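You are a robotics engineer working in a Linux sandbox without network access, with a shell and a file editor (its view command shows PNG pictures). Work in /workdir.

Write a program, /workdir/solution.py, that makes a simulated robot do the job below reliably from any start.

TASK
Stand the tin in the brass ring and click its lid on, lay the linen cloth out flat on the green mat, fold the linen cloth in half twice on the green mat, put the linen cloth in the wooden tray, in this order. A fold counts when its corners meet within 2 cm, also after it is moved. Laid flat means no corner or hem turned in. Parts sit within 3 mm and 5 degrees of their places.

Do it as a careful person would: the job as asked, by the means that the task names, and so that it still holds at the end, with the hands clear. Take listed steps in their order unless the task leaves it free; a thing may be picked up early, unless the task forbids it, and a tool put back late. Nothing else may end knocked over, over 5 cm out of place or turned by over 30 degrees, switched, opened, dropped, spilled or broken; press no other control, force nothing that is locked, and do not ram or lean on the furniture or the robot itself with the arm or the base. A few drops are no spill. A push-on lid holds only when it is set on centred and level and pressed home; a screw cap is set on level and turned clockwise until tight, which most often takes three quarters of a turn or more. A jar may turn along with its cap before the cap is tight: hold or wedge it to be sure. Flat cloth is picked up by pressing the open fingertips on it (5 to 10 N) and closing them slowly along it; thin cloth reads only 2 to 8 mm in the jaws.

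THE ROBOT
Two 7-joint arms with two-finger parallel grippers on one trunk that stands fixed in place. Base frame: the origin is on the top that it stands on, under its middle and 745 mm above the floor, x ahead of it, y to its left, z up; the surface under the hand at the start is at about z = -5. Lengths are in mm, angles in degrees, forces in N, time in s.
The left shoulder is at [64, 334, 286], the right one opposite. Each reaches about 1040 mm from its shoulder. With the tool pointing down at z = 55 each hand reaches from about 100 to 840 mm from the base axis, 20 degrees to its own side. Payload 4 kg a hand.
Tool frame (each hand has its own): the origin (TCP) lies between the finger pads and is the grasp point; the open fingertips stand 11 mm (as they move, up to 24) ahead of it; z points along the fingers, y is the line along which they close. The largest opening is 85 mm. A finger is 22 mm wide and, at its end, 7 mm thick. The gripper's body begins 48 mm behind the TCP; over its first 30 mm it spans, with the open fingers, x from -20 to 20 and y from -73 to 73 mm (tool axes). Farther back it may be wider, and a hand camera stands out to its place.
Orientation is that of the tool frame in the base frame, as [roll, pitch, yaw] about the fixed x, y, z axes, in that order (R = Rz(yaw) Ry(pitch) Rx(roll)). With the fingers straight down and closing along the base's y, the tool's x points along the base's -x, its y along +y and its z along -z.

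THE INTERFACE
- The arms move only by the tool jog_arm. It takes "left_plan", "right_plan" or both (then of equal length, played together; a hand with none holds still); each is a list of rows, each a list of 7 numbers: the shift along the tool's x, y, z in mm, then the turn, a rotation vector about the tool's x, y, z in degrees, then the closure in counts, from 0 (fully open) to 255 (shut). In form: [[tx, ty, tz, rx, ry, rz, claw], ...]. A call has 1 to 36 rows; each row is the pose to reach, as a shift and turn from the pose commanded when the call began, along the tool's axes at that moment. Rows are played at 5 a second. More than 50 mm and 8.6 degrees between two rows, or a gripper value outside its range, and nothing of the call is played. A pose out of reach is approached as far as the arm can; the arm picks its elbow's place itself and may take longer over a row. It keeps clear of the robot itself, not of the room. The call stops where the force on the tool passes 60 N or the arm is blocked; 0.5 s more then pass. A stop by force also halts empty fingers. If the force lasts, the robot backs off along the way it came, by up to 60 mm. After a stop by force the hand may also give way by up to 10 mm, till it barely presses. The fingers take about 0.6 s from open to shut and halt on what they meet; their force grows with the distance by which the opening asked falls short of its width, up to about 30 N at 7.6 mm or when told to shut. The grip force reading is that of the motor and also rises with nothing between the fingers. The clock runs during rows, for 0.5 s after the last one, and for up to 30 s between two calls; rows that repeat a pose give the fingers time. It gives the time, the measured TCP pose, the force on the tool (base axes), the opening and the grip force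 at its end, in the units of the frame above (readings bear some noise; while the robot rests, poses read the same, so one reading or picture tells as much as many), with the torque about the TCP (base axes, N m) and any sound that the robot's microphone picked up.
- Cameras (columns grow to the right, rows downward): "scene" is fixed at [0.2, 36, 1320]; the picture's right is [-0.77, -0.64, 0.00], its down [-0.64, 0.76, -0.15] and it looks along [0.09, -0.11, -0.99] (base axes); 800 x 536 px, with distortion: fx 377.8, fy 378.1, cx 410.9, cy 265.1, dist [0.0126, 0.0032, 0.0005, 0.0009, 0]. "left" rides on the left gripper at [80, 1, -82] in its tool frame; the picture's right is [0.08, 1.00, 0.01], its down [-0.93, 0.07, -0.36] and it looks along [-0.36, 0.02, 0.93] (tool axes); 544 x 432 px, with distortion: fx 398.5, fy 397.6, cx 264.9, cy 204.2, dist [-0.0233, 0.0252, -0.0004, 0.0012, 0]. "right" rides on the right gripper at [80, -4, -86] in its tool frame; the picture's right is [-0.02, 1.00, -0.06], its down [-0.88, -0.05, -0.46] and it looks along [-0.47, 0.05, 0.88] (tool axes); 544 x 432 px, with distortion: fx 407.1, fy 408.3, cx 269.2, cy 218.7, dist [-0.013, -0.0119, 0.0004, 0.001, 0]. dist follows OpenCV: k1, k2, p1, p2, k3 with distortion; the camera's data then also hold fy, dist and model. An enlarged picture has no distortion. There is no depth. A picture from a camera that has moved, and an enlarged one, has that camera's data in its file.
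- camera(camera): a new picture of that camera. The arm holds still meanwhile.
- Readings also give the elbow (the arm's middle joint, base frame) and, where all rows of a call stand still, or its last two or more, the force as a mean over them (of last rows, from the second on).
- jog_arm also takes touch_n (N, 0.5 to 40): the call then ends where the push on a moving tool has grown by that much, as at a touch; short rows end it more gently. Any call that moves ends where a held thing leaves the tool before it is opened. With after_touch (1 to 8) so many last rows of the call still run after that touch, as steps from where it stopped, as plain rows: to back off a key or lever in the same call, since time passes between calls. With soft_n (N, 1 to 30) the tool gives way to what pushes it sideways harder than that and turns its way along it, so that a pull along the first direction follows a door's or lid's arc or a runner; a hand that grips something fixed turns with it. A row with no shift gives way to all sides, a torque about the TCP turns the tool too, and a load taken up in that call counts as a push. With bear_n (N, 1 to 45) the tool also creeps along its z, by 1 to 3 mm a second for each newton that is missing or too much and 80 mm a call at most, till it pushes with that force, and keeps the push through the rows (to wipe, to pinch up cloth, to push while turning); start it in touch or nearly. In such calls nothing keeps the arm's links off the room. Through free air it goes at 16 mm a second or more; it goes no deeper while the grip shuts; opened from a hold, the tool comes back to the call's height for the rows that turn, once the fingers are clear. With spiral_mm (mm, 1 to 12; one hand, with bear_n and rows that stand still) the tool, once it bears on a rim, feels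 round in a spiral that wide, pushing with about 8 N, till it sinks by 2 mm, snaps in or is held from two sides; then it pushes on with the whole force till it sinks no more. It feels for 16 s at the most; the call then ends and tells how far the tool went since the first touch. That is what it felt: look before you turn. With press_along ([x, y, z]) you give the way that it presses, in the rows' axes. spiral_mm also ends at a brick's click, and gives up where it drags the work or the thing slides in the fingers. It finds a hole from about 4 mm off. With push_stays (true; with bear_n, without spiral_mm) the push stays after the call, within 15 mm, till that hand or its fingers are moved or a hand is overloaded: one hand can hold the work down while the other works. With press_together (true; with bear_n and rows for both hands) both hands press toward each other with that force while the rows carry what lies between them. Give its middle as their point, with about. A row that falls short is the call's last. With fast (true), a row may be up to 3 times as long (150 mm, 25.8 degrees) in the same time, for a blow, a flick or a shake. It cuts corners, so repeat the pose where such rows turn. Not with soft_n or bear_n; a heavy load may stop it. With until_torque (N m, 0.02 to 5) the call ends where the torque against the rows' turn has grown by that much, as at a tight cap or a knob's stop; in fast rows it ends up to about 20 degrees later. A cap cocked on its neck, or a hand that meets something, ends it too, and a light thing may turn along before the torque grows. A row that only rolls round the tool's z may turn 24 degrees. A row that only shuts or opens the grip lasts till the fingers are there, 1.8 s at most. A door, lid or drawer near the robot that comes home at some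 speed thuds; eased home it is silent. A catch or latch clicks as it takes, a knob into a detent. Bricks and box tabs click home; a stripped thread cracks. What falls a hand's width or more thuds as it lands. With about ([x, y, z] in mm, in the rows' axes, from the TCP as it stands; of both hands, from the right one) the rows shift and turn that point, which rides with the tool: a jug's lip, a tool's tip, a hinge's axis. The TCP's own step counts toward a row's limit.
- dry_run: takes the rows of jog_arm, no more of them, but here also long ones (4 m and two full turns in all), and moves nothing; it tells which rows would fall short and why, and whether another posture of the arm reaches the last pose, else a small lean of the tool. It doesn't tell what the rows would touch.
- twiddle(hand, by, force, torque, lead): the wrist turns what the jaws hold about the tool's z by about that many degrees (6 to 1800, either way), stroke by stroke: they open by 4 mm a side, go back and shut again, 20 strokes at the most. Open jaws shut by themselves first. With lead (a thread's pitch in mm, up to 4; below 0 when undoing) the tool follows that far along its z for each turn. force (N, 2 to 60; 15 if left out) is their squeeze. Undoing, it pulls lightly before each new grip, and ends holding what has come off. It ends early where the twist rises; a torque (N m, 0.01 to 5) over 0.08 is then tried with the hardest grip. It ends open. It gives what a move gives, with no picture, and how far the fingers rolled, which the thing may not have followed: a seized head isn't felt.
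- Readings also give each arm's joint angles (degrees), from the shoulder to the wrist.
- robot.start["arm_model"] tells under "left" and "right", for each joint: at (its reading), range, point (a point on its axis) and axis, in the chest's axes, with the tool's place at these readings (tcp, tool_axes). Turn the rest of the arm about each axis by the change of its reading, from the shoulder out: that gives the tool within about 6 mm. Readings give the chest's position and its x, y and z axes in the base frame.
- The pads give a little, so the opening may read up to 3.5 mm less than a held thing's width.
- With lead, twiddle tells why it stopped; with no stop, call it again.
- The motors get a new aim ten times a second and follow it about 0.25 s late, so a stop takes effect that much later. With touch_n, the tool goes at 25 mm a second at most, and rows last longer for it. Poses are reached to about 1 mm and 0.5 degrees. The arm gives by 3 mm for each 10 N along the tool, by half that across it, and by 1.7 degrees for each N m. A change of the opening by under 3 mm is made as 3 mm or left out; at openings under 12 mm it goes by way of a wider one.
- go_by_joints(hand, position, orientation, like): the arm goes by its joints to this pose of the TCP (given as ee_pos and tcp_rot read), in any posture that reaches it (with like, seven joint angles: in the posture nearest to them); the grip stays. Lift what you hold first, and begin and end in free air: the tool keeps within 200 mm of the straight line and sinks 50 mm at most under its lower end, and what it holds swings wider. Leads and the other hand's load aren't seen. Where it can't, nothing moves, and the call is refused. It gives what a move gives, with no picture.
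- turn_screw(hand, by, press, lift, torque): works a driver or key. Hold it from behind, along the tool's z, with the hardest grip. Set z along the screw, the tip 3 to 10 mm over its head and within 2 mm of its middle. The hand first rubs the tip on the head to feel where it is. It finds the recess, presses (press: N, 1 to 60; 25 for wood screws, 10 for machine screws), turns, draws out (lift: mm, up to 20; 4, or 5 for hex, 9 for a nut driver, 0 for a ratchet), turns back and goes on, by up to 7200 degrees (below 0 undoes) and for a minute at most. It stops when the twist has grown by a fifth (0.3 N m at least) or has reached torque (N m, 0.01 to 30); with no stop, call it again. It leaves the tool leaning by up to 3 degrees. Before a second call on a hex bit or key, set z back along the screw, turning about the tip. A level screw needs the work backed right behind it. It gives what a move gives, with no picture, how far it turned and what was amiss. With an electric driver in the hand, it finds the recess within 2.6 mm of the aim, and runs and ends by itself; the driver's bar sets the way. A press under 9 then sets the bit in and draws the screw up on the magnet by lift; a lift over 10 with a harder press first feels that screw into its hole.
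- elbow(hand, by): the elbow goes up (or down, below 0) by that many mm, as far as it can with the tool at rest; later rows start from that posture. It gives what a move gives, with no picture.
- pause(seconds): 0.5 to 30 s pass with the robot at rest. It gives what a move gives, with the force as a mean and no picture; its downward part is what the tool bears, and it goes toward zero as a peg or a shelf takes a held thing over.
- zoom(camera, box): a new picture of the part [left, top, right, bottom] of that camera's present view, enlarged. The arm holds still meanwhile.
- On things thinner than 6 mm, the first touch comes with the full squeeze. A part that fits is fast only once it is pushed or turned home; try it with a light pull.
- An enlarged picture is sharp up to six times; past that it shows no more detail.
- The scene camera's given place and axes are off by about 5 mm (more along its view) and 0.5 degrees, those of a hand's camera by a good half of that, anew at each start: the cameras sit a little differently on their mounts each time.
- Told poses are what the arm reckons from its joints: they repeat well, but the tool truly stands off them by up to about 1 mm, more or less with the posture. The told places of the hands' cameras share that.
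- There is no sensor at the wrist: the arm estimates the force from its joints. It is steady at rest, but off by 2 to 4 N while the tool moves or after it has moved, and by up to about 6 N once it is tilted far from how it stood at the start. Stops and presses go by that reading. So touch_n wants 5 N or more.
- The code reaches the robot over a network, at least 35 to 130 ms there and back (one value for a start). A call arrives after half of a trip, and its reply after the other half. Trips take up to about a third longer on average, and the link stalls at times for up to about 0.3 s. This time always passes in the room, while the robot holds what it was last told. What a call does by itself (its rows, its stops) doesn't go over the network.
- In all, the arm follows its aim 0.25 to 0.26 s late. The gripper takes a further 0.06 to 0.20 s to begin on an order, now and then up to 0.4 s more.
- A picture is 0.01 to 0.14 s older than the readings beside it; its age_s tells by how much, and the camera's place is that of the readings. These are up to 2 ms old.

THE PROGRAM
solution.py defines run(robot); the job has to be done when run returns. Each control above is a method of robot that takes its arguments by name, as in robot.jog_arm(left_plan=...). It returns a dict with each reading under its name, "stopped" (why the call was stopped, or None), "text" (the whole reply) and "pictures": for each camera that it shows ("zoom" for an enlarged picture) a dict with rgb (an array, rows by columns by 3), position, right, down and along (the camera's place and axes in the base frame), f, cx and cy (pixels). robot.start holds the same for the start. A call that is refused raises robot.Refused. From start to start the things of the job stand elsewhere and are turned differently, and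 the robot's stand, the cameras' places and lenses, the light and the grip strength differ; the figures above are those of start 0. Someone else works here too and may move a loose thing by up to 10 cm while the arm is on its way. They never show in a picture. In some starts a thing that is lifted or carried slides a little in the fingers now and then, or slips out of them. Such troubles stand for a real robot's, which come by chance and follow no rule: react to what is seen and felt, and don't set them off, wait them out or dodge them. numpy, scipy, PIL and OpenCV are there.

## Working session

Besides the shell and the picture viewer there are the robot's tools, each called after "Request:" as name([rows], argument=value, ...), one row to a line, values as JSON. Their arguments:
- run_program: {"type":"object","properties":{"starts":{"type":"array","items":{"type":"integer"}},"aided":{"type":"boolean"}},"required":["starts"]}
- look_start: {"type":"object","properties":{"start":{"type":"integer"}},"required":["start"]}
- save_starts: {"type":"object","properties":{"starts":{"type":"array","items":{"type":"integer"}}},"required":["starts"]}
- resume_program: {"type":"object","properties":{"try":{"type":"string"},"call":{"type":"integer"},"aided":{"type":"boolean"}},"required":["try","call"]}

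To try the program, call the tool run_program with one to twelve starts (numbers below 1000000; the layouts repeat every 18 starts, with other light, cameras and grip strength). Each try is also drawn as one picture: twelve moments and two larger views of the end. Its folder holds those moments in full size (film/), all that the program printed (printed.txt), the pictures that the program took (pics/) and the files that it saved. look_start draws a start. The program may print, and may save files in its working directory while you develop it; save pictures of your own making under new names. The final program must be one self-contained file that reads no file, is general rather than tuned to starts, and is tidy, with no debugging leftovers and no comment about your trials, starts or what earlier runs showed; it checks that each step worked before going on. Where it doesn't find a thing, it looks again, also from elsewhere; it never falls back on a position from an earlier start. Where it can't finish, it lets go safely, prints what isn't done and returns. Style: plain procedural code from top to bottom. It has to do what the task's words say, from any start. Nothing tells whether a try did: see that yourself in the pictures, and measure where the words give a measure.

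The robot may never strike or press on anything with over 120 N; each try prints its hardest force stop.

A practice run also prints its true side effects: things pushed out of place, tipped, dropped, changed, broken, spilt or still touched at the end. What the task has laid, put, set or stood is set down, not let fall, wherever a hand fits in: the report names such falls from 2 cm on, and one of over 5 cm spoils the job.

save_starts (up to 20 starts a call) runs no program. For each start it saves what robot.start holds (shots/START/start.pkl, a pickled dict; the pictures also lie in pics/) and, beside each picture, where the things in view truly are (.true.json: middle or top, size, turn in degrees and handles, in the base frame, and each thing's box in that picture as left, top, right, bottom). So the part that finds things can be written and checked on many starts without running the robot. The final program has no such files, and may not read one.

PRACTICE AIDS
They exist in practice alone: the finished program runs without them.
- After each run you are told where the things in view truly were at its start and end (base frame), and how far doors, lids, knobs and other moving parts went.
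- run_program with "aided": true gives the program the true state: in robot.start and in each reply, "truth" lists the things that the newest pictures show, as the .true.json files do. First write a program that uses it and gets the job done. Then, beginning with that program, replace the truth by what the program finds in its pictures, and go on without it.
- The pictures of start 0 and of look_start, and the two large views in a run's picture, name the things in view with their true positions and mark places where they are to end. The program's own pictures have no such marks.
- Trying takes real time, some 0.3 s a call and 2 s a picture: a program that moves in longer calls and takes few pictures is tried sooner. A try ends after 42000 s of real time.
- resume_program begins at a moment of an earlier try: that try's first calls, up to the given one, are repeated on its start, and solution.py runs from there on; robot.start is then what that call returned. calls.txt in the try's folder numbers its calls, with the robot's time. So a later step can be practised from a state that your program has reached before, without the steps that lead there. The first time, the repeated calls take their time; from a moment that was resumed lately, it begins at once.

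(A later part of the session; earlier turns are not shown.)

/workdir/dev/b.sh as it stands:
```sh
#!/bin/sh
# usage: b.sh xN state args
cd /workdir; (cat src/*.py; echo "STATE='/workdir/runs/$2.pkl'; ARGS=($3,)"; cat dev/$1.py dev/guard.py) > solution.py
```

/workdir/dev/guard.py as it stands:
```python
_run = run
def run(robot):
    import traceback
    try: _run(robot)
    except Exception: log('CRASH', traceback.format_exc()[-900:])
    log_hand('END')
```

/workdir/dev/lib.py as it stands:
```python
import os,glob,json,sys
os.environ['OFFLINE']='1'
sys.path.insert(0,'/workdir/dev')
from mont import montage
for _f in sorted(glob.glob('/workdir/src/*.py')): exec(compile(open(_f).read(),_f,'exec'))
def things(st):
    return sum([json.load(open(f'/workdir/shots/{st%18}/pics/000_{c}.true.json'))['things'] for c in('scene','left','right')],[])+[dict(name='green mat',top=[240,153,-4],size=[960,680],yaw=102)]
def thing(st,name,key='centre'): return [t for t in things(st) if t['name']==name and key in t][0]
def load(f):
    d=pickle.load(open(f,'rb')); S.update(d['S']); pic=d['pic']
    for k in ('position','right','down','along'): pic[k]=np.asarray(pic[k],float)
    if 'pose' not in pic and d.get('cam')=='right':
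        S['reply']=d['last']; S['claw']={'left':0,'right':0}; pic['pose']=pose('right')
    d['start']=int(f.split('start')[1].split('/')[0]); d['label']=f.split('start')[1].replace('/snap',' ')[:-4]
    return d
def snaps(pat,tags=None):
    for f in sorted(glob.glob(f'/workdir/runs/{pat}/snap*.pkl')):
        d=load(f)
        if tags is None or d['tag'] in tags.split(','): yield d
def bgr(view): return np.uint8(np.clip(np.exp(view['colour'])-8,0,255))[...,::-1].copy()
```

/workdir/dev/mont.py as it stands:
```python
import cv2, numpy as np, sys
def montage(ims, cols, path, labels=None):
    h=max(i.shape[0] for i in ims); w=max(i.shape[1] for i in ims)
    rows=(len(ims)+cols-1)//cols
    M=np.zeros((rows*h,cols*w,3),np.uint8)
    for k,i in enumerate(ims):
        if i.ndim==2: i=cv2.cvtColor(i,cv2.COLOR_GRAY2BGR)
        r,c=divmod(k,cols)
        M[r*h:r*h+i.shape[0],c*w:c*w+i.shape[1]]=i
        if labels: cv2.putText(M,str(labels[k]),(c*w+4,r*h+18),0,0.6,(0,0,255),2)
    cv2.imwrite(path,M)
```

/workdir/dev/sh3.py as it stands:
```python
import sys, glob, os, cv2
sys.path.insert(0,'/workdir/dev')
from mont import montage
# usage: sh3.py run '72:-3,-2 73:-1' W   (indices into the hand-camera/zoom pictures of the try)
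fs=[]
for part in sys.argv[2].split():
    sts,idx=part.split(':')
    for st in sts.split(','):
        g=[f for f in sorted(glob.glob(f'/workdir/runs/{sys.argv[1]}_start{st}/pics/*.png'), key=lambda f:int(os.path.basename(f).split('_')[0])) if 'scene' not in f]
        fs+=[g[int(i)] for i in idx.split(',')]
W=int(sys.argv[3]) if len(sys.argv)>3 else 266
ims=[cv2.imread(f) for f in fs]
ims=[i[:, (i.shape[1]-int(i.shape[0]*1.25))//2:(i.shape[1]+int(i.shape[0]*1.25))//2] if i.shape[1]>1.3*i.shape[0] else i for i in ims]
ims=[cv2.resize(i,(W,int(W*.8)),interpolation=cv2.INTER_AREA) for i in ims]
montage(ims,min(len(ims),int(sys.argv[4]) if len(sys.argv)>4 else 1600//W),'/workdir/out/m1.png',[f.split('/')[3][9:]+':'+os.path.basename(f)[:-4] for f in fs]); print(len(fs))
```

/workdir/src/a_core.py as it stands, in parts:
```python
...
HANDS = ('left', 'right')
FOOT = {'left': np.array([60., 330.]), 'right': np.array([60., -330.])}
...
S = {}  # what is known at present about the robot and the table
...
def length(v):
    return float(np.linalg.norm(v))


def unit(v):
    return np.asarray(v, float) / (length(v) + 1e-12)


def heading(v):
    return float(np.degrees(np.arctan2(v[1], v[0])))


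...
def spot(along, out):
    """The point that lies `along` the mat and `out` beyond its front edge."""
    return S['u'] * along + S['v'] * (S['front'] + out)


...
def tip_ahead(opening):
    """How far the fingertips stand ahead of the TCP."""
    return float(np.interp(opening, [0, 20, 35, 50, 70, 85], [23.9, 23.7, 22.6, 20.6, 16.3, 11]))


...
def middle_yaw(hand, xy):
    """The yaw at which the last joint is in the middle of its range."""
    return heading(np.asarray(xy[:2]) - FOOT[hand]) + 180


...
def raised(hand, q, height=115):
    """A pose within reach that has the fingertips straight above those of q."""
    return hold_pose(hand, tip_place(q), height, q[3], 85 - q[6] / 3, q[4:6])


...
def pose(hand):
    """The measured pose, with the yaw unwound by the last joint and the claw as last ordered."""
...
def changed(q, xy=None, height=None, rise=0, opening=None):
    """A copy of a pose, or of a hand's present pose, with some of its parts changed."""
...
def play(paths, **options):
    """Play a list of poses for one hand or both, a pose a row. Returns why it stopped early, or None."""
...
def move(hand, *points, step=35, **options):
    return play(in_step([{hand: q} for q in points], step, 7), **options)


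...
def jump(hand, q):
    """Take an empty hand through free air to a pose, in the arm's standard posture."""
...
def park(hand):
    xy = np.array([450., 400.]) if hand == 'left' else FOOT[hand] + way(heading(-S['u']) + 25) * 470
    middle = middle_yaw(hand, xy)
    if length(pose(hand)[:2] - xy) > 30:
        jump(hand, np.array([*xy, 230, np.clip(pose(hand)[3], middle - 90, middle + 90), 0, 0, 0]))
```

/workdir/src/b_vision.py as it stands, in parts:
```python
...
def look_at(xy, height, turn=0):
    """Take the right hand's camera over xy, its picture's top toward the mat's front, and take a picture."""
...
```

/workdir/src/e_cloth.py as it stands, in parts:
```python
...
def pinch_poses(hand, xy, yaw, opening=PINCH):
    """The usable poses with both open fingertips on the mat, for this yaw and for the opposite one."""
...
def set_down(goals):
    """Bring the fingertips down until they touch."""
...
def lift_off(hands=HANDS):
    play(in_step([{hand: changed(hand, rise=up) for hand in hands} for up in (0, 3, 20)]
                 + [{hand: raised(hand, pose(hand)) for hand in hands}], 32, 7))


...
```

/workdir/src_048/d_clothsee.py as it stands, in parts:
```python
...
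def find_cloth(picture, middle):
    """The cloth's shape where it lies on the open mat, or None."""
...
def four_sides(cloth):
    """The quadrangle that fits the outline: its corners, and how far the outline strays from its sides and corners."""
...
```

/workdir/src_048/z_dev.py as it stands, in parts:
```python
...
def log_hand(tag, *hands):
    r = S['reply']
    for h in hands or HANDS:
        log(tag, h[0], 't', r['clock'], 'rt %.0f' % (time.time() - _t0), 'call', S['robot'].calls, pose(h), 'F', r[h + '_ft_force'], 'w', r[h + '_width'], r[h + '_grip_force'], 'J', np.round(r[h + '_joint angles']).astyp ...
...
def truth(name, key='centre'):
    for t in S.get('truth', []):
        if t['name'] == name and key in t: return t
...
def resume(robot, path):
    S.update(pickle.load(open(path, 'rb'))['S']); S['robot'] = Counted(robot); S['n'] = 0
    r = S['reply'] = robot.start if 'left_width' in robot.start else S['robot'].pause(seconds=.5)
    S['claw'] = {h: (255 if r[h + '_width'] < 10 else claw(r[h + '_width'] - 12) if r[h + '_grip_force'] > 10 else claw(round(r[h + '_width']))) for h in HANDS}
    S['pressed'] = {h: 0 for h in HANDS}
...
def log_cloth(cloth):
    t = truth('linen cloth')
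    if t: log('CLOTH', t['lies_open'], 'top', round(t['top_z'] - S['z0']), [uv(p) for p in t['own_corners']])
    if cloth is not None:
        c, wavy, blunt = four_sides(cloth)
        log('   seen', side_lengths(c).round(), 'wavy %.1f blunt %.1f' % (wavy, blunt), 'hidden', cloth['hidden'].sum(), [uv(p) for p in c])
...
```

View /workdir/out/m1.png

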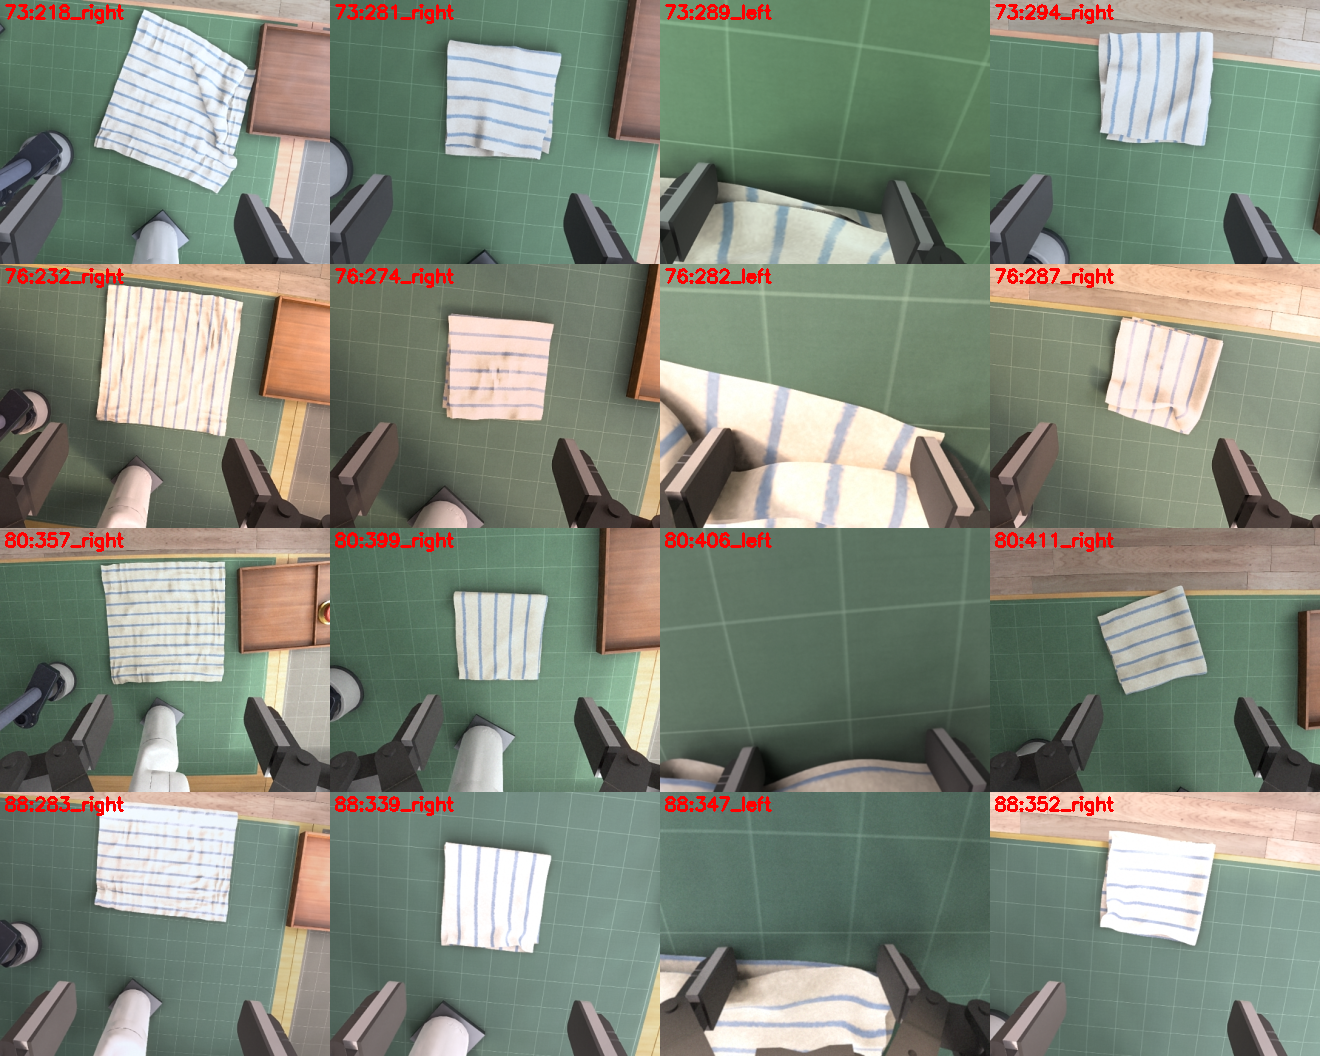

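```bash
cd /workdir; python3 dev/sh3.py 049 '72,89,75,87:-9,-7,-5,-4,-2,-1' 266 6; for s in 72 89; do tail -24 runs/049_start$s/log.txt | head -18 | cut -c1-135; done
```

```text
24
bay [635.5, -269.6] 144.5 [207.2, 212.0] {'name': 'wooden tray', 'top': [636.0, -269.0, 1.0], 'size': [208.0, 214.0], 'yaw': 144.0}
overhangs {'left': np.float64(20.76709040407269), 'right': np.float64(18.377550901680365)}
tilts {'left': 60, 'right': 28} {'right': np.float64(0.0), 'left': np.float64(14.0)}
under l t 875.3 rt 1554 call 362 [348.8, 177.1, 34.1, 147.0, -25.8, -55.3, 45.0] F [-1.5, -0.9, 0.5] w 70.4 0.1 J [-16, 60, -4, 111, -4
under r t 875.3 rt 1554 call 362 [442.7, 55.4, 23.3, 139.1, -18.4, -21.1, 0.0] F [2.1, 2.1, 3.0] w 85.2 0.0 J [46, 71, 2, 42, 0, 95, -8
CLOTH 0.26 top 29 [[160, 34, 13], [143, 31, 7], [148, 32, 4], [152, 32, 12]]
CLOTH 0.26 top 29 [[160, 34, 13], [143, 31, 7], [148, 32, 4], [152, 32, 13]]
taken l t 879.1 rt 1571 call 365 [363.3, 195.3, 10.3, 146.9, -26.1, -55.7, 255.0] F [-2.2, -1.5, 7.9] w 1.9 31.1 J [-17, 64, -2, 106, -
taken r t 879.1 rt 1571 call 365 [463.7, 78.0, 22.6, 138.7, -18.4, -21.1, 255.0] F [5.0, 2.5, 3.1] w 4.3 3.4 J [46, 79, 2, 24, -1, 105,
CLOTH 0.24 top 48 [[159, 37, 15], [140, 33, 10], [145, 36, 3], [153, 37, 16]]
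CLOTH 0.24 top 48 [[159, 37, 15], [140, 33, 10], [145, 36, 3], [153, 37, 16]]
hung l t 883.5 rt 1594 call 368 [377.5, 73.9, 204.5, 142.2, -4.9, -27.3, 255.0] F [-0.7, -1.7, 0.6] w 1.9 30.8 J [16, 18, -3, 114, -36,
hung r t 883.5 rt 1594 call 368 [476.8, -42.1, 196.4, 139.1, -0.1, -0.0, 255.0] F [3.0, 1.4, -0.6] w 3.1 30.8 J [34, 32, 0, 84, 0, 64, 
CLOTH 0.1 top 211 [[69, -46, 210], [48, -56, 158], [49, -45, 155], [62, -46, 209]]
in tray l t 894.5 rt 1647 call 372 [615.8, -160.0, 30.0, 147.6, -2.6, -28.2, 255.0] F [1.0, -0.9, 2.3] w 1.9 31.0 J [30, 67, -1, 51, -3
in tray r t 894.5 rt 1647 call 372 [729.3, -263.7, 36.0, 144.7, 0.3, 0.0, 255.0] F [1.8, -0.9, 5.2] w 3.1 30.7 J [7, 65, 3, 48, -3, 67,
CLOTH 0.25 top 56 [[-264, -65, 35], [-285, -81, 6], [-309, -47, 9], [-271, -65, 35]]
TRAY
bay [551.5, -298.0] 97.5 [198.0, 205.0] {'name': 'wooden tray', 'top': [552.0, -298.0, 2.0], 'size': [200.0, 206.0], 'yaw': 97.0}
overhangs {'left': np.float64(22.852558655949792), 'right': np.float64(14.058049877635199)}
tilts {'left': 54, 'right': 17} {'right': np.float64(-16.0), 'left': np.float64(41.0)}
under l t 668.9 rt 1360 call 281 [599.2, 146.1, 35.6, 124.0, -32.0, -54.7, 45.0] F [2.0, 0.4, -0.4] w 70.4 0.1 J [-5, 82, -2, 41, -46, 
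under r t 668.9 rt 1360 call 281 [603.6, -17.1, 19.3, 100.2, -19.5, 12.1, 0.0] F [0.8, -1.8, -1.9] w 85.2 0.0 J [22, 72, 2, 40, -20, 84
CLOTH 0.25 top 16 [[107, 16, 5], [101, 21, 0], [97, 24, 1], [116, 22, 9]]
CLOTH 0.25 top 16 [[107, 16, 5], [101, 21, 0], [97, 24, 1], [116, 22, 9]]
taken l t 672.2 rt 1376 call 284 [621.7, 156.6, 14.1, 123.8, -32.7, -55.2, 255.0] F [-0.9, -0.8, 7.7] w 1.6 32.2 J [-6, 91, -3, 24, -47
taken r t 672.2 rt 1376 call 284 [636.8, -14.9, 20.3, 99.8, -17.8, 12.8, 255.0] F [21.1, 6.5, -10.9] w 8.0 12.4 J [21, 77, 3, 27, -21, 
CLOTH 0.25 top 19 [[107, 21, 8], [101, 25, 0], [98, 29, 0], [117, 24, 10]]
CLOTH 0.25 top 19 [[107, 21, 8], [101, 25, 0], [98, 29, 0], [117, 24, 10]]
hung l t 676.6 rt 1395 call 287 [563.2, 50.3, 204.8, 112.1, -10.9, -45.2, 255.0] F [2.9, 1.2, 0.0] w 1.6 31.5 J [4, 44, -4, 78, -46, 71
hung r t 676.6 rt 1395 call 287 [565.4, -121.2, 200.8, 102.3, -5.5, 14.9, 255.0] F [1.4, -0.5, 0.4] w 3.2 32.4 J [14, 38, 1, 74, -17, 7
CLOTH 0.09 top 198 [[16, -53, 193], [-169, -86, 71], [-171, -42, 103], [26, -51, 197]]
in tray l t 686.7 rt 1431 call 291 [616.4, -199.7, 31.7, 106.8, -14.9, -44.4, 255.0] F [2.8, -0.5, 1.7] w 1.6 31.9 J [25, 79, -5, 34, -
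in tray r t 686.7 rt 1431 call 291 [617.1, -371.1, 36.0, 97.4, -2.0, 15.8, 255.0] F [1.1, -3.1, 3.3] w 3.2 31.4 J [-10, 54, 6, 76, -23,
CLOTH 0.24 top 36 [[-238, -56, 20], [-404, -185, 8], [-396, -129, 6], [-230, -53, 24]]
TRAY
```

View /workdir/out/m1.png

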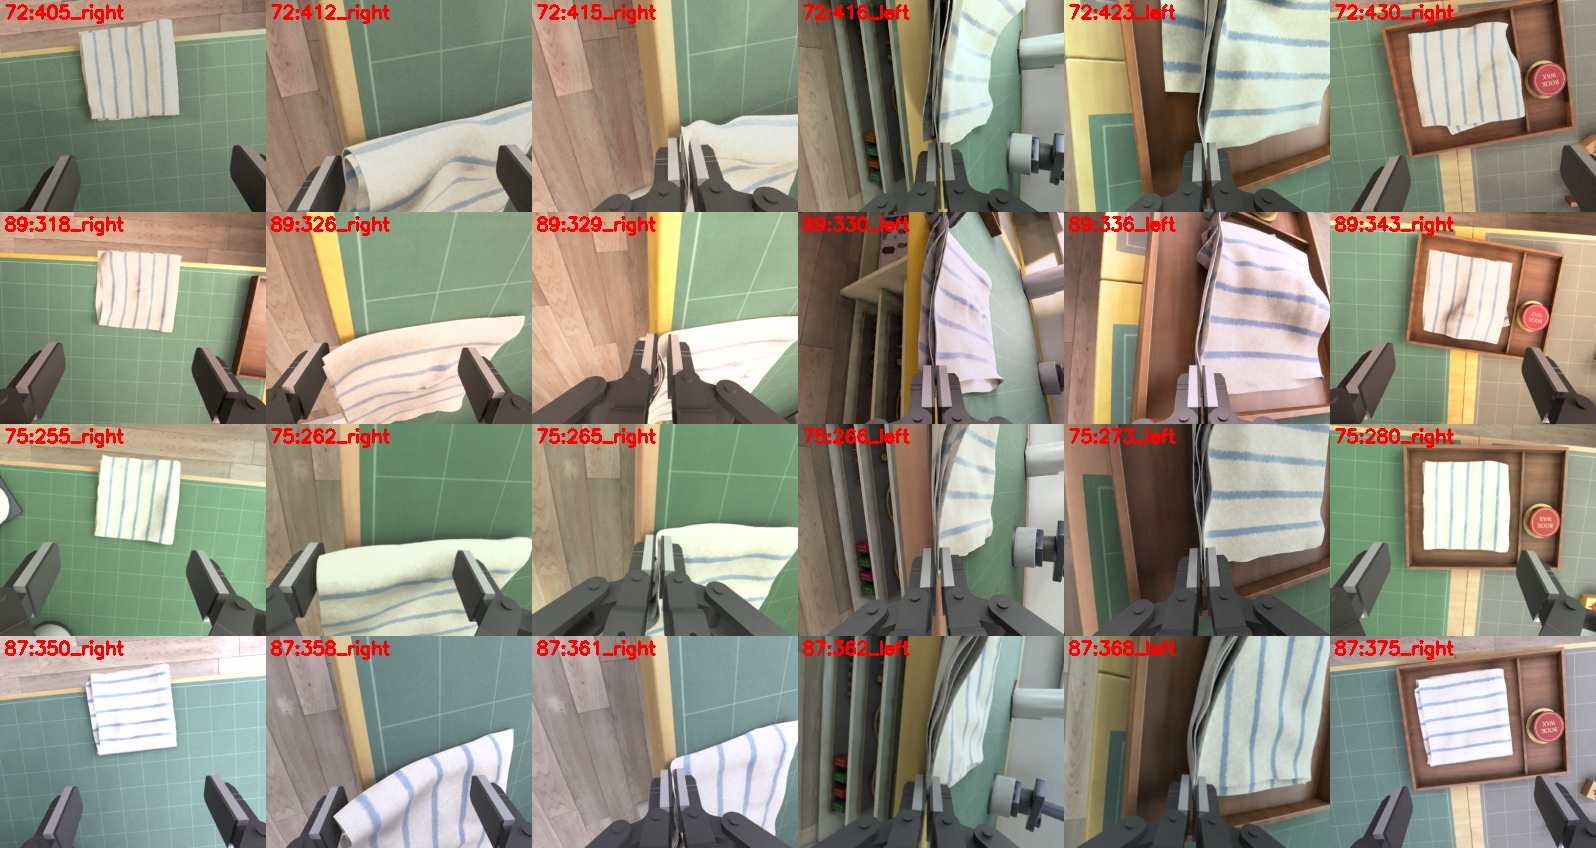

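```bash
cd /workdir/dev; cat cl_view.py; grep -A1 '^CLOTH' ../runs/049_start74/log.txt | grep -v '^--' | sed -n '11,26p' | cut -c1-100 | paste - - | cut -c1-170; python3 cl_view.py '049_start74@4:12,049_start87@4:9:2,049_start73@4:5' 4 : 220
```

```text
import os; os.environ['QUIET']='1'
from lib import *
# usage: cl_view.py 'pattern[@lo:hi],...' cols [lo:hi per run] [half]; env TAGS, EDGE=1 draws found outline, ALL=1 keeps repeated looks
pat,cols=sys.argv[1],int(sys.argv[2]); half=float(sys.argv[4]) if len(sys.argv)>4 else 270
W=int(os.environ.get('WIDE',1600))//cols; ims=[];lab=[]
for p in pat.split(','):
  p,_,rng=p.partition('@'); sl=slice(*[int(x) if x else None for x in (rng or (sys.argv[3] if len(sys.argv)>3 else ':')).split(':')])
  for r in sorted(glob.glob('/workdir/runs/'+p),key=lambda r:(r.split('_start')[0],int(r.split('start')[1]))):
    fs=[]; last=None
    for f in sorted(glob.glob(r+'/snap*.pkl'),key=lambda f:int(f.split('snap')[1][:-4])):
        d=pickle.load(open(f,'rb'))
        if d['tag'] in os.environ.get('TAGS','cloth').split(','):
            if last is not None and d['call']-last<=3 and not os.environ.get('ALL'): fs.pop()
            fs.append(f); last=d['call']
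    for f in fs[sl]:
        d=load(f); pic=d['pic']; t=np.linspace(-half,half,2*W)
        c=S['bay'][0] if d['tag']=='bay' else spot(S['work'],-170 if half>190 else -half+25)
        G=c+t[None,:,None]*-S['u']+t[:,None,None]*-S['v']
        col,seen=sample(pic,G,S['z0']); im=cv2.resize(np.uint8(np.clip(np.exp(col)-8,0,255))[...,::-1]*seen[...,None],(W,W),interpolation=cv2.INTER_AREA)
        px=lambda p:(int(W/2-(p-c)@S['u']*W/2/half),int(W/2-(p-c)@S['v']*W/2/half))
        T=truth('linen cloth')
        for k,p in enumerate(T['own_corners'] if T else []):
            cv2.circle(im,px(shadow(pic,p,S['z0'])),3,[(0,0,255),(0,140,255),(255,0,255),(255,0,0)][k],1)
        if os.environ.get('EDGE'):
            cl=find_cloth(pic,spot(S['work'],-175))
            if cl:
                for p,h in zip(cl['edge'][::2],cl['hidden'][::2]): cv2.circle(im,px(p),0,(0,0,255) if h else (0,0,0),1)
        cv2.putText(im,d['label']+(' %.0f'%(100*T['lies_open']) if T else ''),(2,12),0,.42,(0,0,255),1)
        ims.append(im)
montage(ims,cols,'/workdir/out/m1.png')
CLOTH 0.73 top 14 [[-185, -224, 1], [139, -227, 1], [166, 21, -69], [-150, 26, -70]]	   seen [232.0, 328.0, 227.0, 324.0] wavy 5.4 blunt 7.4 hidden 329 [[155, -3], [142, 
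CLOTH 0.96 top 12 [[-163, -342, 1], [163, -349, 1], [185, -24, 1], [-133, -25, 12]]	   seen [331.0, 329.0, 329.0, 334.0] wavy 14.9 blunt 15.7 hidden 0 [[183, -20], [165, 
CLOTH 0.96 top 12 [[-165, -355, 1], [166, -353, 1], [173, -25, 1], [-145, -37, 12]]	   seen [331.0, 339.0, 329.0, 333.0] wavy 14.9 blunt 15.2 hidden 0 [[169, -21], [169, 
CLOTH 0.97 top 12 [[-166, -19, 1], [-166, -350, 1], [166, -351, 1], [151, -34, 12]]	   seen [335.0, 342.0, 333.0, 327.0] wavy 14.8 blunt 15.6 hidden 0 [[160, -18], [173, 
CLOTH 0.97 top 13 [[-168, -21, 1], [-157, -346, 1], [168, -351, 1], [150, -33, 12]]	   seen [337.0, 342.0, 324.0, 328.0] wavy 15.7 blunt 15.9 hidden 0 [[159, -17], [173, 
CLOTH 0.97 top 12 [[-174, -25, 1], [-161, -358, 2], [169, -344, 1], [144, -32, 12]]	   seen [333.0, 340.0, 332.0, 328.0] wavy 15.4 blunt 15.6 hidden 0 [[152, -15], [172, 
CLOTH 0.98 top 12 [[-171, -23, 1], [-166, -357, 1], [166, -354, 1], [147, -36, 12]]	   seen [334.0, 343.0, 333.0, 327.0] wavy 14.7 blunt 15.2 hidden 14 [[155, -20], [171,
CLOTH 0.98 top 12 [[-167, -20, 1], [-165, -354, 2], [167, -354, 1], [150, -35, 12]]	   seen [336.0, 343.0, 334.0, 328.0] wavy 15.4 blunt 15.6 hidden 0 [[159, -19], [171, 
```

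View /workdir/out/m1.png

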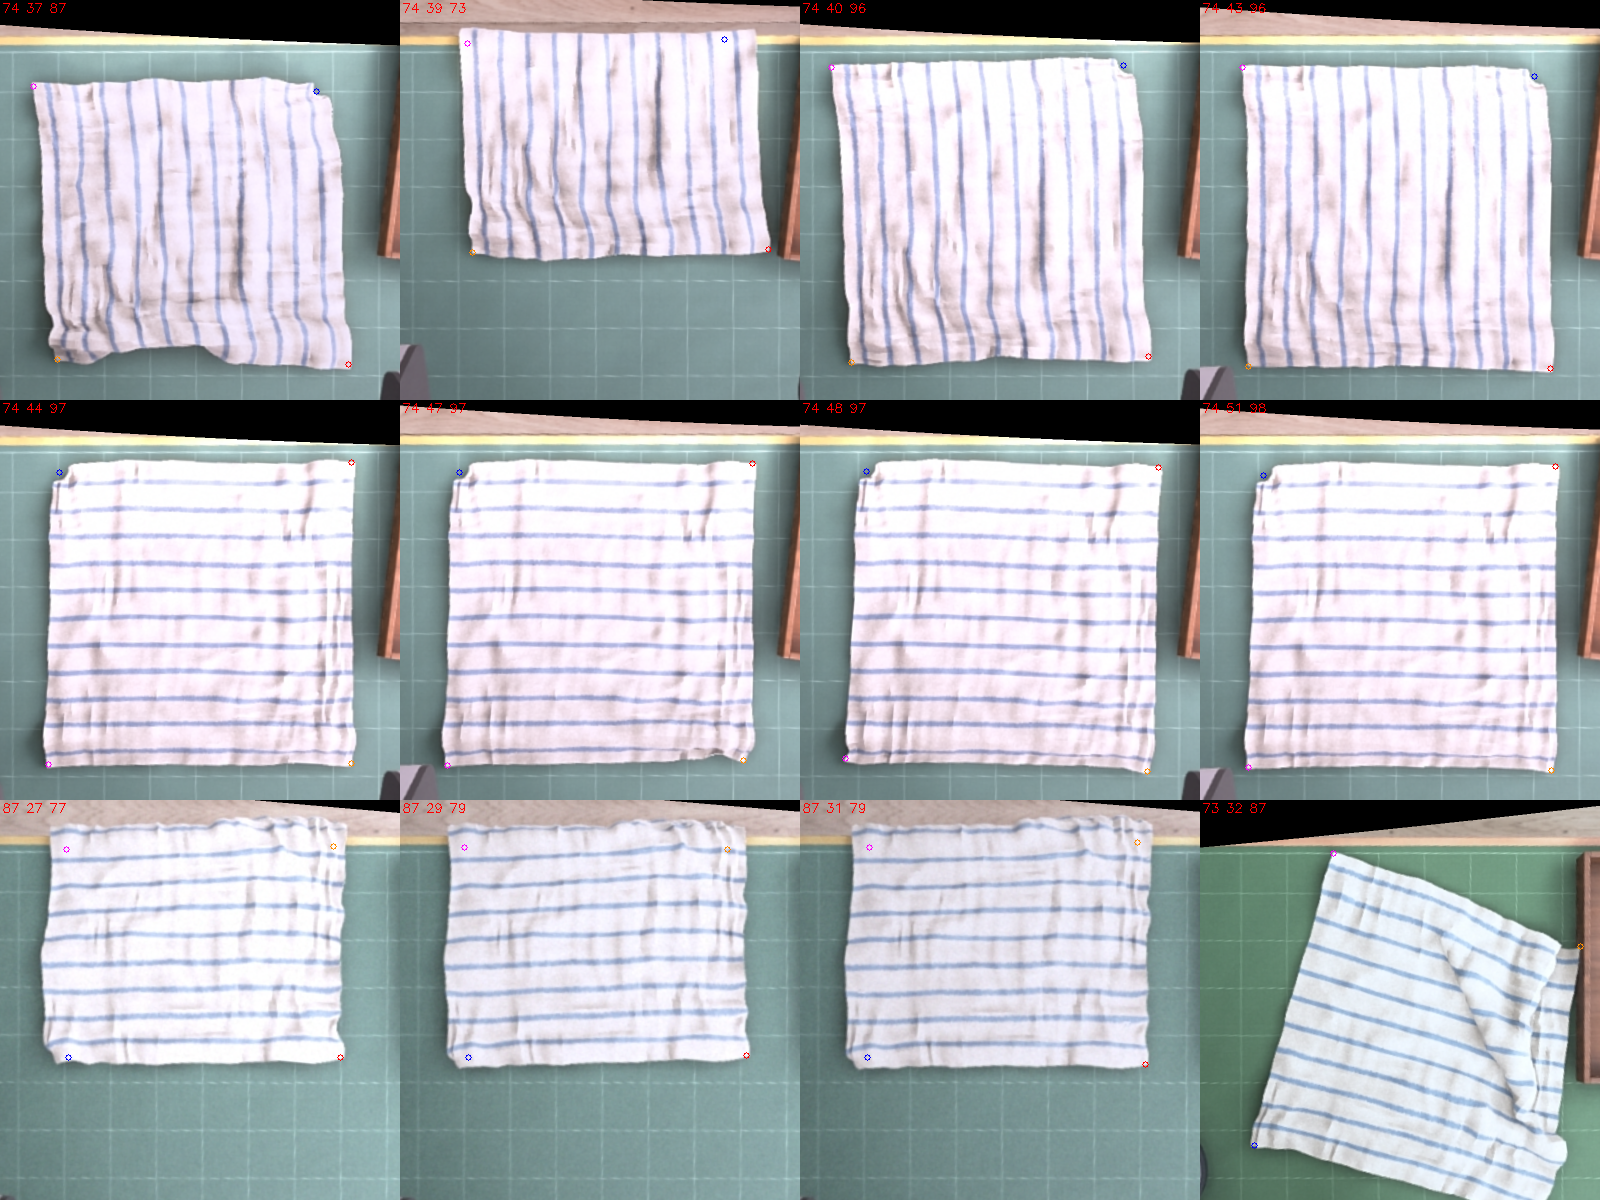

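```bash
cd /workdir/dev; python3 cl_view.py '049_start74@1:5,049_start87@1:4,049_start72@1:6' 4 : 230; for s in 74 87 72; do grep -E '^(pair|span|pulls|pinch)' ../runs/049_start$s/log.txt | head -16 | awk '/^pinch/{for(i=1;i<=NF;i++)if($i=="w")printf "w%s ",$(i+1)} /^pair/{printf "\n %s%s %s%s c%s %s t%s %s ",$4,$5,$6,$7,$8,$9,$11,$12} /^pulls/{printf "pull %s ",$NF} /^span/{printf "%s%s",$2,$3}'; echo; done
```

```text
w3.2 
 [47,-49] [169,-291] c0.82 0.41 t0.0 -60.0 w2.0 w4.8 pull 6.7] 208.14g
 [125,-40] [118,-360] c0.06 0.31 t-30.0 0.0 w2.0 w2.0 pull 7.1] 289.62g
 [183,-42] [-141,-57] c0.59 0.0 t0.0 0.0 w2.0 w2.0 pull 11.4] 300.71O
w2.8 
 [93,-263] [-152,-227] c0.04 0.33 t0.0 0.0 w2.1 w2.1 pull 8.7] 257.48g
 [132,-176] [-94,-87] c0.03 0.09 t0.0 0.0 w2.1 w2.1 pull 6.1] 238.02g
 [165,-58] [-152,-80] c0.83 0.6 t0.0 0.0 w2.1 w2.1 pull 7.6] 305.32O
w4.3 
 [97,-45] [-156,-128] c0.82 0.0 t0.0 0.0 w3.1 w6.5 pull 6.9] 253.87g
 [128,-54] [118,-367] c0.44 0.38 t0.0 -30.0 w1.9 w3.1 pull 8.1] 267.71g
 [146,-352] [-179,-326] c0.1 0.34 t0.0 0.0 w1.9 w1.9 pull 2.9] 277.92I
```

View /workdir/out/m1.png

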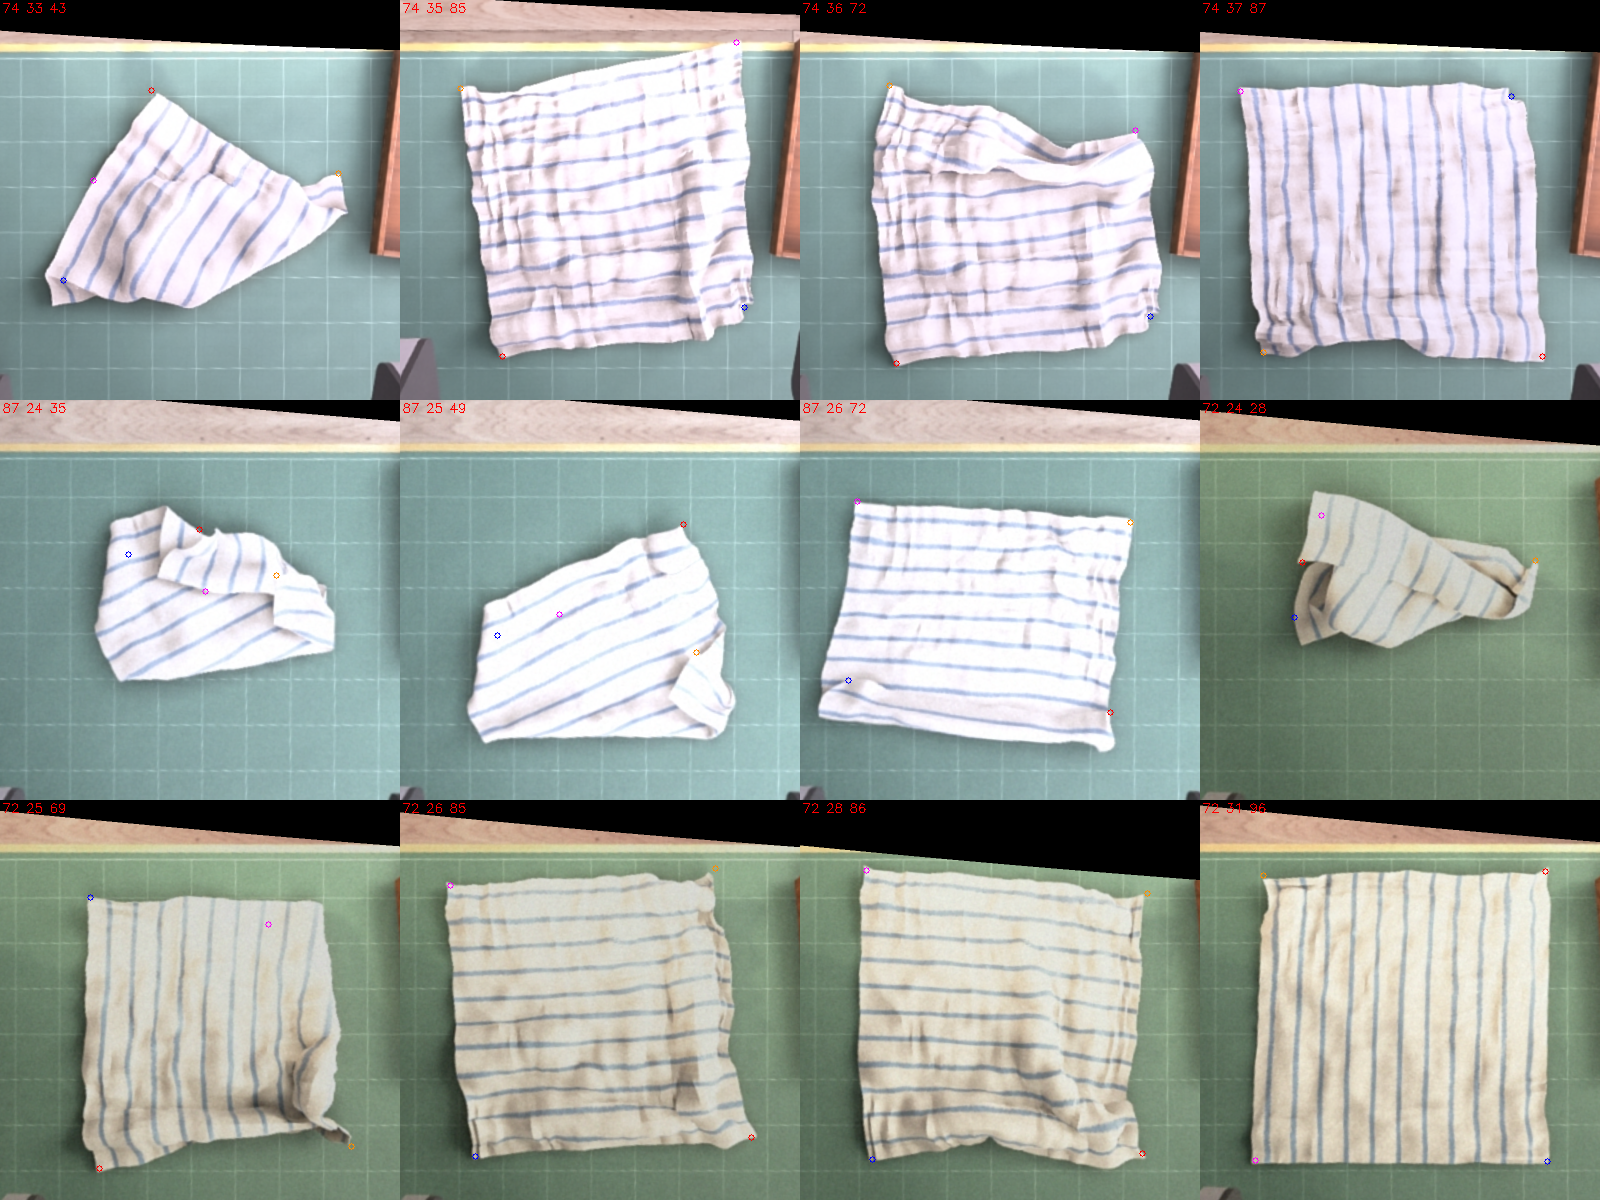

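```bash
cd /workdir; grep -n 'snap 4[01] ' runs/049_start74/log.txt; cat > dev/x19.py <<'E'
def close_up(xy):
    park('left'); look_at(xy, 150); log_cloth(None)
def stroke(corner, outward, press, back=52):
    xy = corner - outward * back
    hand, q = min(((h, q) for h in HANDS for q in pinch_poses(h, xy, heading(outward) + 90, 0)), key=lambda o: abs(length(xy - FOOT[o[0]]) - 480) + abs(o[1][3] - middle_yaw(o[0], xy)) / 10)
    if hand == 'left': park('right')
    set_down({hand: q}); q = pose(hand)
    play({hand: [changed(q, q[:2] + outward * w / 2, opening=w, rise=tip_ahead(w) - tip_ahead(0) - press) for w in (0, 0, *np.linspace(13, 62, 10))]})
    log_hand('stroked', hand)
    lift_off([hand])
def run(robot):
    resume(robot, STATE)
    c = four_sides(find_cloth(pickle.load(open(STATE, 'rb'))['pic'], spot(S['work'], -175)))[0]
    k = c[np.argmax(c @ (ARGS[0] * S['u'] + ARGS[1] * S['v']))]; d = unit(k - c.mean(0))
    close_up(k - d * 20)
    for p in (2.4, 6):
        stroke(k, d, p); close_up(k - d * 20)
E
sh dev/b.sh x19 049_start74/snap40 "-1,1"
```

```text
170:  snap 40 cloth call 224 t 547.8
180:  snap 41 cloth call 247 t 608.5
```

Request:
resume_program(try="049_start74", call=224, aided=true)

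```text
start 74: the program ran to its end; ended at 590 s after 22 calls; force stops 0; side effects: none; picture: runs/050_start74/film.png
truly, at the start (base frame, mm): wooden tray middle [629.0, -328.0, 6.0], turned 125.0 degrees; wax tin middle [607.0, -351.0, 16.0], turned 125.0 degrees; tin lid middle [564.0, -272.0, 6.0], turned 125.0 degrees; linen cloth middle [490.0, -532.0, 14.0], its own corners [[518.0, -520.0, -6.0], [517.0, -413.0, 9.0], [377.0, -574.0, -6.0], [512.0, -599.0, -6.0]], 25% lying open; green mat top [139.0, -99.0, -7.0], turned 132.0 degrees; wooden tray top [605.0, -294.0, 0.0], turned 125.0 degrees; letter i block middle [626.0, -632.0, 4.0], turned 113.0 degrees; metal furniture bar middle [547.0, -702.0, 4.0], turned 148.0 degrees
truly, at the end (base frame, mm): wooden tray middle [629.0, -328.0, 6.0], turned 125.0 degrees; wax tin middle [678.0, -434.0, 16.0], turned 126.0 degrees; tin lid middle [678.0, -434.0, 28.0], turned 126.0 degrees; linen cloth middle [374.0, -87.0, -5.0], its own corners [[373.0, -322.0, -6.0], [149.0, -85.0, -6.0], [371.0, 149.0, -6.0], [591.0, -90.0, 5.0]], 96% lying open; wooden tray top [606.0, -294.0, 0.0], turned 125.0 degrees
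```

```bash
cd /workdir; cut -c1-150 runs/050*/log.txt; python3 dev/sh3.py 050 '74:-3,-2,-1' 500
```

```text
  snap 1 cloth call 2 t 552.3
CLOTH 0.96 top 12 [[-163, -342, 1], [163, -349, 1], [185, -24, 1], [-133, -25, 12]]
stroked r t 565.1 rt 835 call 8 [546.0, -92.6, 12.0, 268.1, -0.1, 0.2, 69.0] F [-1.7, 1.2, 5.5] w 63.2 0.6 J [25, 51, -2, 86, 2, 43, 61]
  snap 2 cloth call 12 t 571.4
CLOTH 0.95 top 12 [[-187, -316, 1], [139, -325, 1], [165, -4, 1], [-161, 3, 12]]
stroked r t 583.8 rt 860 call 18 [546.0, -92.1, 10.8, 268.2, 0.0, 0.3, 69.0] F [-1.6, 2.1, 8.9] w 64.3 2.2 J [25, 51, -2, 86, 2, 43, 61]
  snap 3 cloth call 22 t 590.2
CLOTH 0.96 top 12 [[-191, -313, 1], [135, -321, 1], [161, 0, 1], [-164, 4, 12]]
END l t 590.2 rt 866 call 22 [449.8, 400.3, 229.9, 132.0, 0.1, -0.1, 0.0] F [1.8, 0.8, -2.0] w 84.8 0.0 J [-11, 16, 0, 102, 0, 62, 58]
END r t 590.2 rt 866 call 22 [513.4, -120.0, 38.8, 221.8, 12.3, 16.3, 0.0] F [0.2, 2.0, 1.9] w 85.2 0.1 J [17, 40, -1, 114, -50, 15, 72]
3
```

View /workdir/out/m1.png

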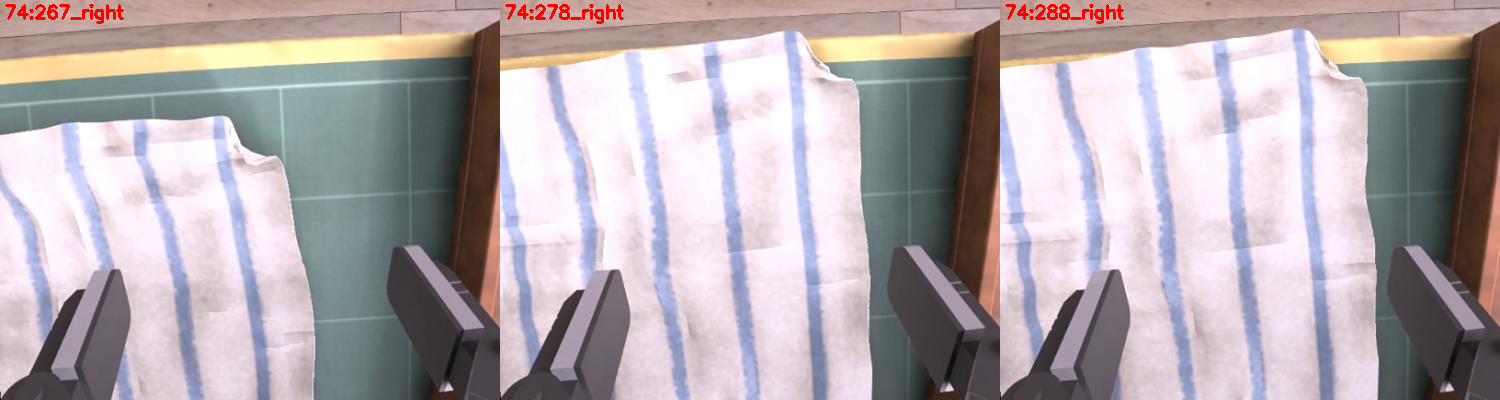

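```bash
cd /workdir; cat > dev/x19.py <<'E'
def close_up(xy):
    park('left'); look_at(xy, 150); log_cloth(None)
def stroke(corner, outward, press, hold, back=52):
    xy = corner - outward * back
    q = min(pinch_poses('right', xy, heading(outward) + 90, 0), key=lambda q: abs(q[3] - 220))
    at = corner - outward * 230
    h = min(pinch_poses('left', at, heading(outward) + 90, 0), key=lambda q: abs(q[3] - 130))
    set_down({'right': q, 'left': h}); q = pose('right'); h = changed('left', rise=-hold)
    for a, b in ((0, 24), (24, 40), (40, 64)):
        play({'right': [changed(q, q[:2] + outward * w, rise=-press) for w in (a, *np.linspace(a, b, 7))], 'left': [h]})
        log_hand('stroked')
    lift_off()
def press_on(xy, outward, press):
    q = min(pinch_poses('right', xy, heading(outward) + 90, 0), key=lambda q: abs(q[3] - 220))
    jump('right', raised('right', q)); move('right', changed(q, rise=18)); move('right', changed(q, rise=-press), changed(q, rise=-press), step=3); log_hand('pressed', 'right'); lift_off(['right'])
def run(robot):
    resume(robot, STATE)
    c = four_sides(find_cloth(pickle.load(open(STATE, 'rb'))['pic'], spot(S['work'], -175)))[0]
    k = c[np.argmax(c @ (ARGS[0] * S['u'] + ARGS[1] * S['v']))]; d = unit(k - c.mean(0))
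    stroke(k, d, 1.5, 12); close_up(k - d * 20)
    t = np.array(truth('linen cloth')['own_corners'][3][:2])
    press_on(t - d * 5, d, 7); close_up(k - d * 20)
E
sh dev/b.sh x19 049_start74/snap40 "-1,1"
```

```text
(no output)
```

Request:
resume_program(try="049_start74", call=224, aided=true)

```text
start 74: the program ran to its end; ended at 601 s after 25 calls; force stops 0; side effects: none; picture: runs/051_start74/film.png
truly, at the start (base frame, mm): wooden tray middle [629.0, -328.0, 6.0], turned 125.0 degrees; wax tin middle [607.0, -351.0, 16.0], turned 125.0 degrees; tin lid middle [564.0, -272.0, 6.0], turned 125.0 degrees; linen cloth middle [490.0, -532.0, 14.0], its own corners [[518.0, -520.0, -6.0], [517.0, -413.0, 9.0], [377.0, -574.0, -6.0], [512.0, -599.0, -6.0]], 25% lying open; green mat top [139.0, -99.0, -7.0], turned 132.0 degrees; wooden tray top [605.0, -294.0, 0.0], turned 125.0 degrees; letter i block middle [626.0, -632.0, 4.0], turned 113.0 degrees; metal furniture bar middle [547.0, -702.0, 4.0], turned 148.0 degrees
truly, at the end (base frame, mm): wooden tray middle [629.0, -328.0, 6.0], turned 125.0 degrees; tin lid middle [678.0, -434.0, 28.0], turned 126.0 degrees; linen cloth middle [348.0, -85.0, -4.0], its own corners [[358.0, -313.0, -6.0], [122.0, -86.0, -6.0], [349.0, 146.0, -6.0], [577.0, -88.0, 3.0]], 92% lying open; wooden tray top [606.0, -294.0, 0.0], turned 125.0 degrees
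```

```bash
cd /workdir; cut -c1-120 runs/051*/log.txt; python3 dev/sh3.py 051 '74:-2,-1' 500
```

```text
   refused left [337.0, -87.0, 132.0, 88.0, 0.0, -0.0, 255.0] it found no way there; nothing moved
stroked l t 566.5 rt 29 call 8 [337.8, -88.9, 18.0, 88.4, 0.4, -0.3, 255.0] F [-1.0, 2.6, 20.7] w 0.0 22.9 J [47, 48, -1
stroked r t 566.5 rt 29 call 8 [538.7, -93.4, 17.7, 268.3, -0.1, -0.1, 255.0] F [-3.5, 2.2, 4.2] w 0.0 22.4 J [25, 50, -
stroked l t 568.8 rt 35 call 9 [338.1, -89.0, 18.0, 88.4, -0.0, -0.1, 255.0] F [-1.0, 2.4, 20.5] w 0.0 22.2 J [47, 48, -
stroked r t 568.8 rt 35 call 9 [555.5, -94.0, 17.6, 268.3, -0.1, -0.1, 255.0] F [-1.4, 2.4, 4.5] w 0.0 22.7 J [24, 51, -
stroked l t 571.0 rt 41 call 10 [337.8, -88.9, 18.0, 88.5, 0.5, -0.2, 255.0] F [0.6, -0.8, 18.8] w 0.0 22.6 J [47, 48, -
stroked r t 571.0 rt 41 call 10 [579.1, -94.7, 17.8, 268.3, -0.1, -0.1, 255.0] F [-2.3, 1.9, 2.7] w 0.0 22.4 J [23, 53, 
  snap 1 cloth call 16 t 584.2
CLOTH 0.92 top 11 [[-174, -318, 1], [153, -342, 1], [173, -18, 1], [-153, -5, 10]]
pressed r t 594.3 rt 64 call 21 [572.6, -87.2, 17.6, 268.4, 0.2, 0.1, 255.0] F [-0.1, -0.7, 12.2] w 0.0 22.9 J [25, 53, 
  snap 2 cloth call 25 t 601.2
CLOTH 0.92 top 11 [[-174, -318, 1], [153, -342, 1], [173, -18, 1], [-153, -5, 10]]
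END l t 601.2 rt 72 call 25 [449.4, 399.8, 229.7, 100.0, -0.0, 0.1, 0.0] F [0.0, -1.0, -0.8] w 85.2 0.1 J [-12, 17, -3, 
END r t 601.2 rt 72 call 25 [513.4, -120.4, 39.6, 221.9, 12.1, 16.6, 0.0] F [0.2, 1.8, 0.3] w 84.8 0.0 J [16, 40, -1, 11
2
```

View /workdir/out/m1.png

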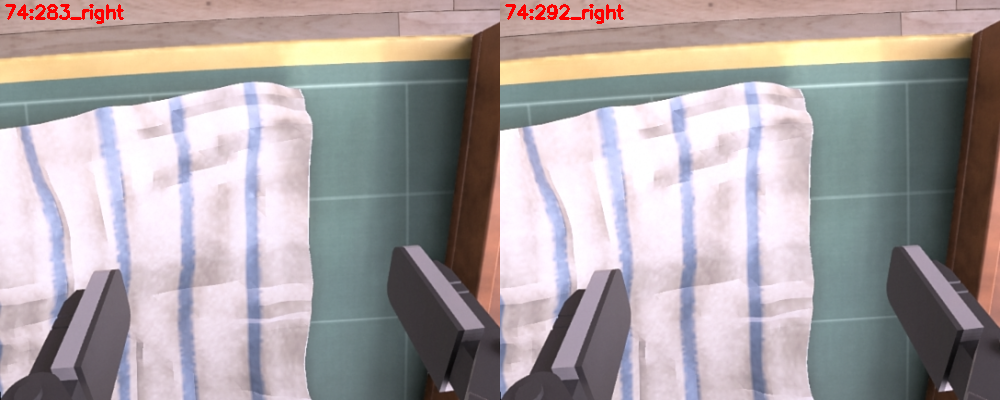

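```bash
cd /workdir/dev; python3 cl_view.py '049_start78@1:13,049_start74@14:20,045_start53@2:8,049_start80@2:8' 6 : 250
```

```text
(no output)
```

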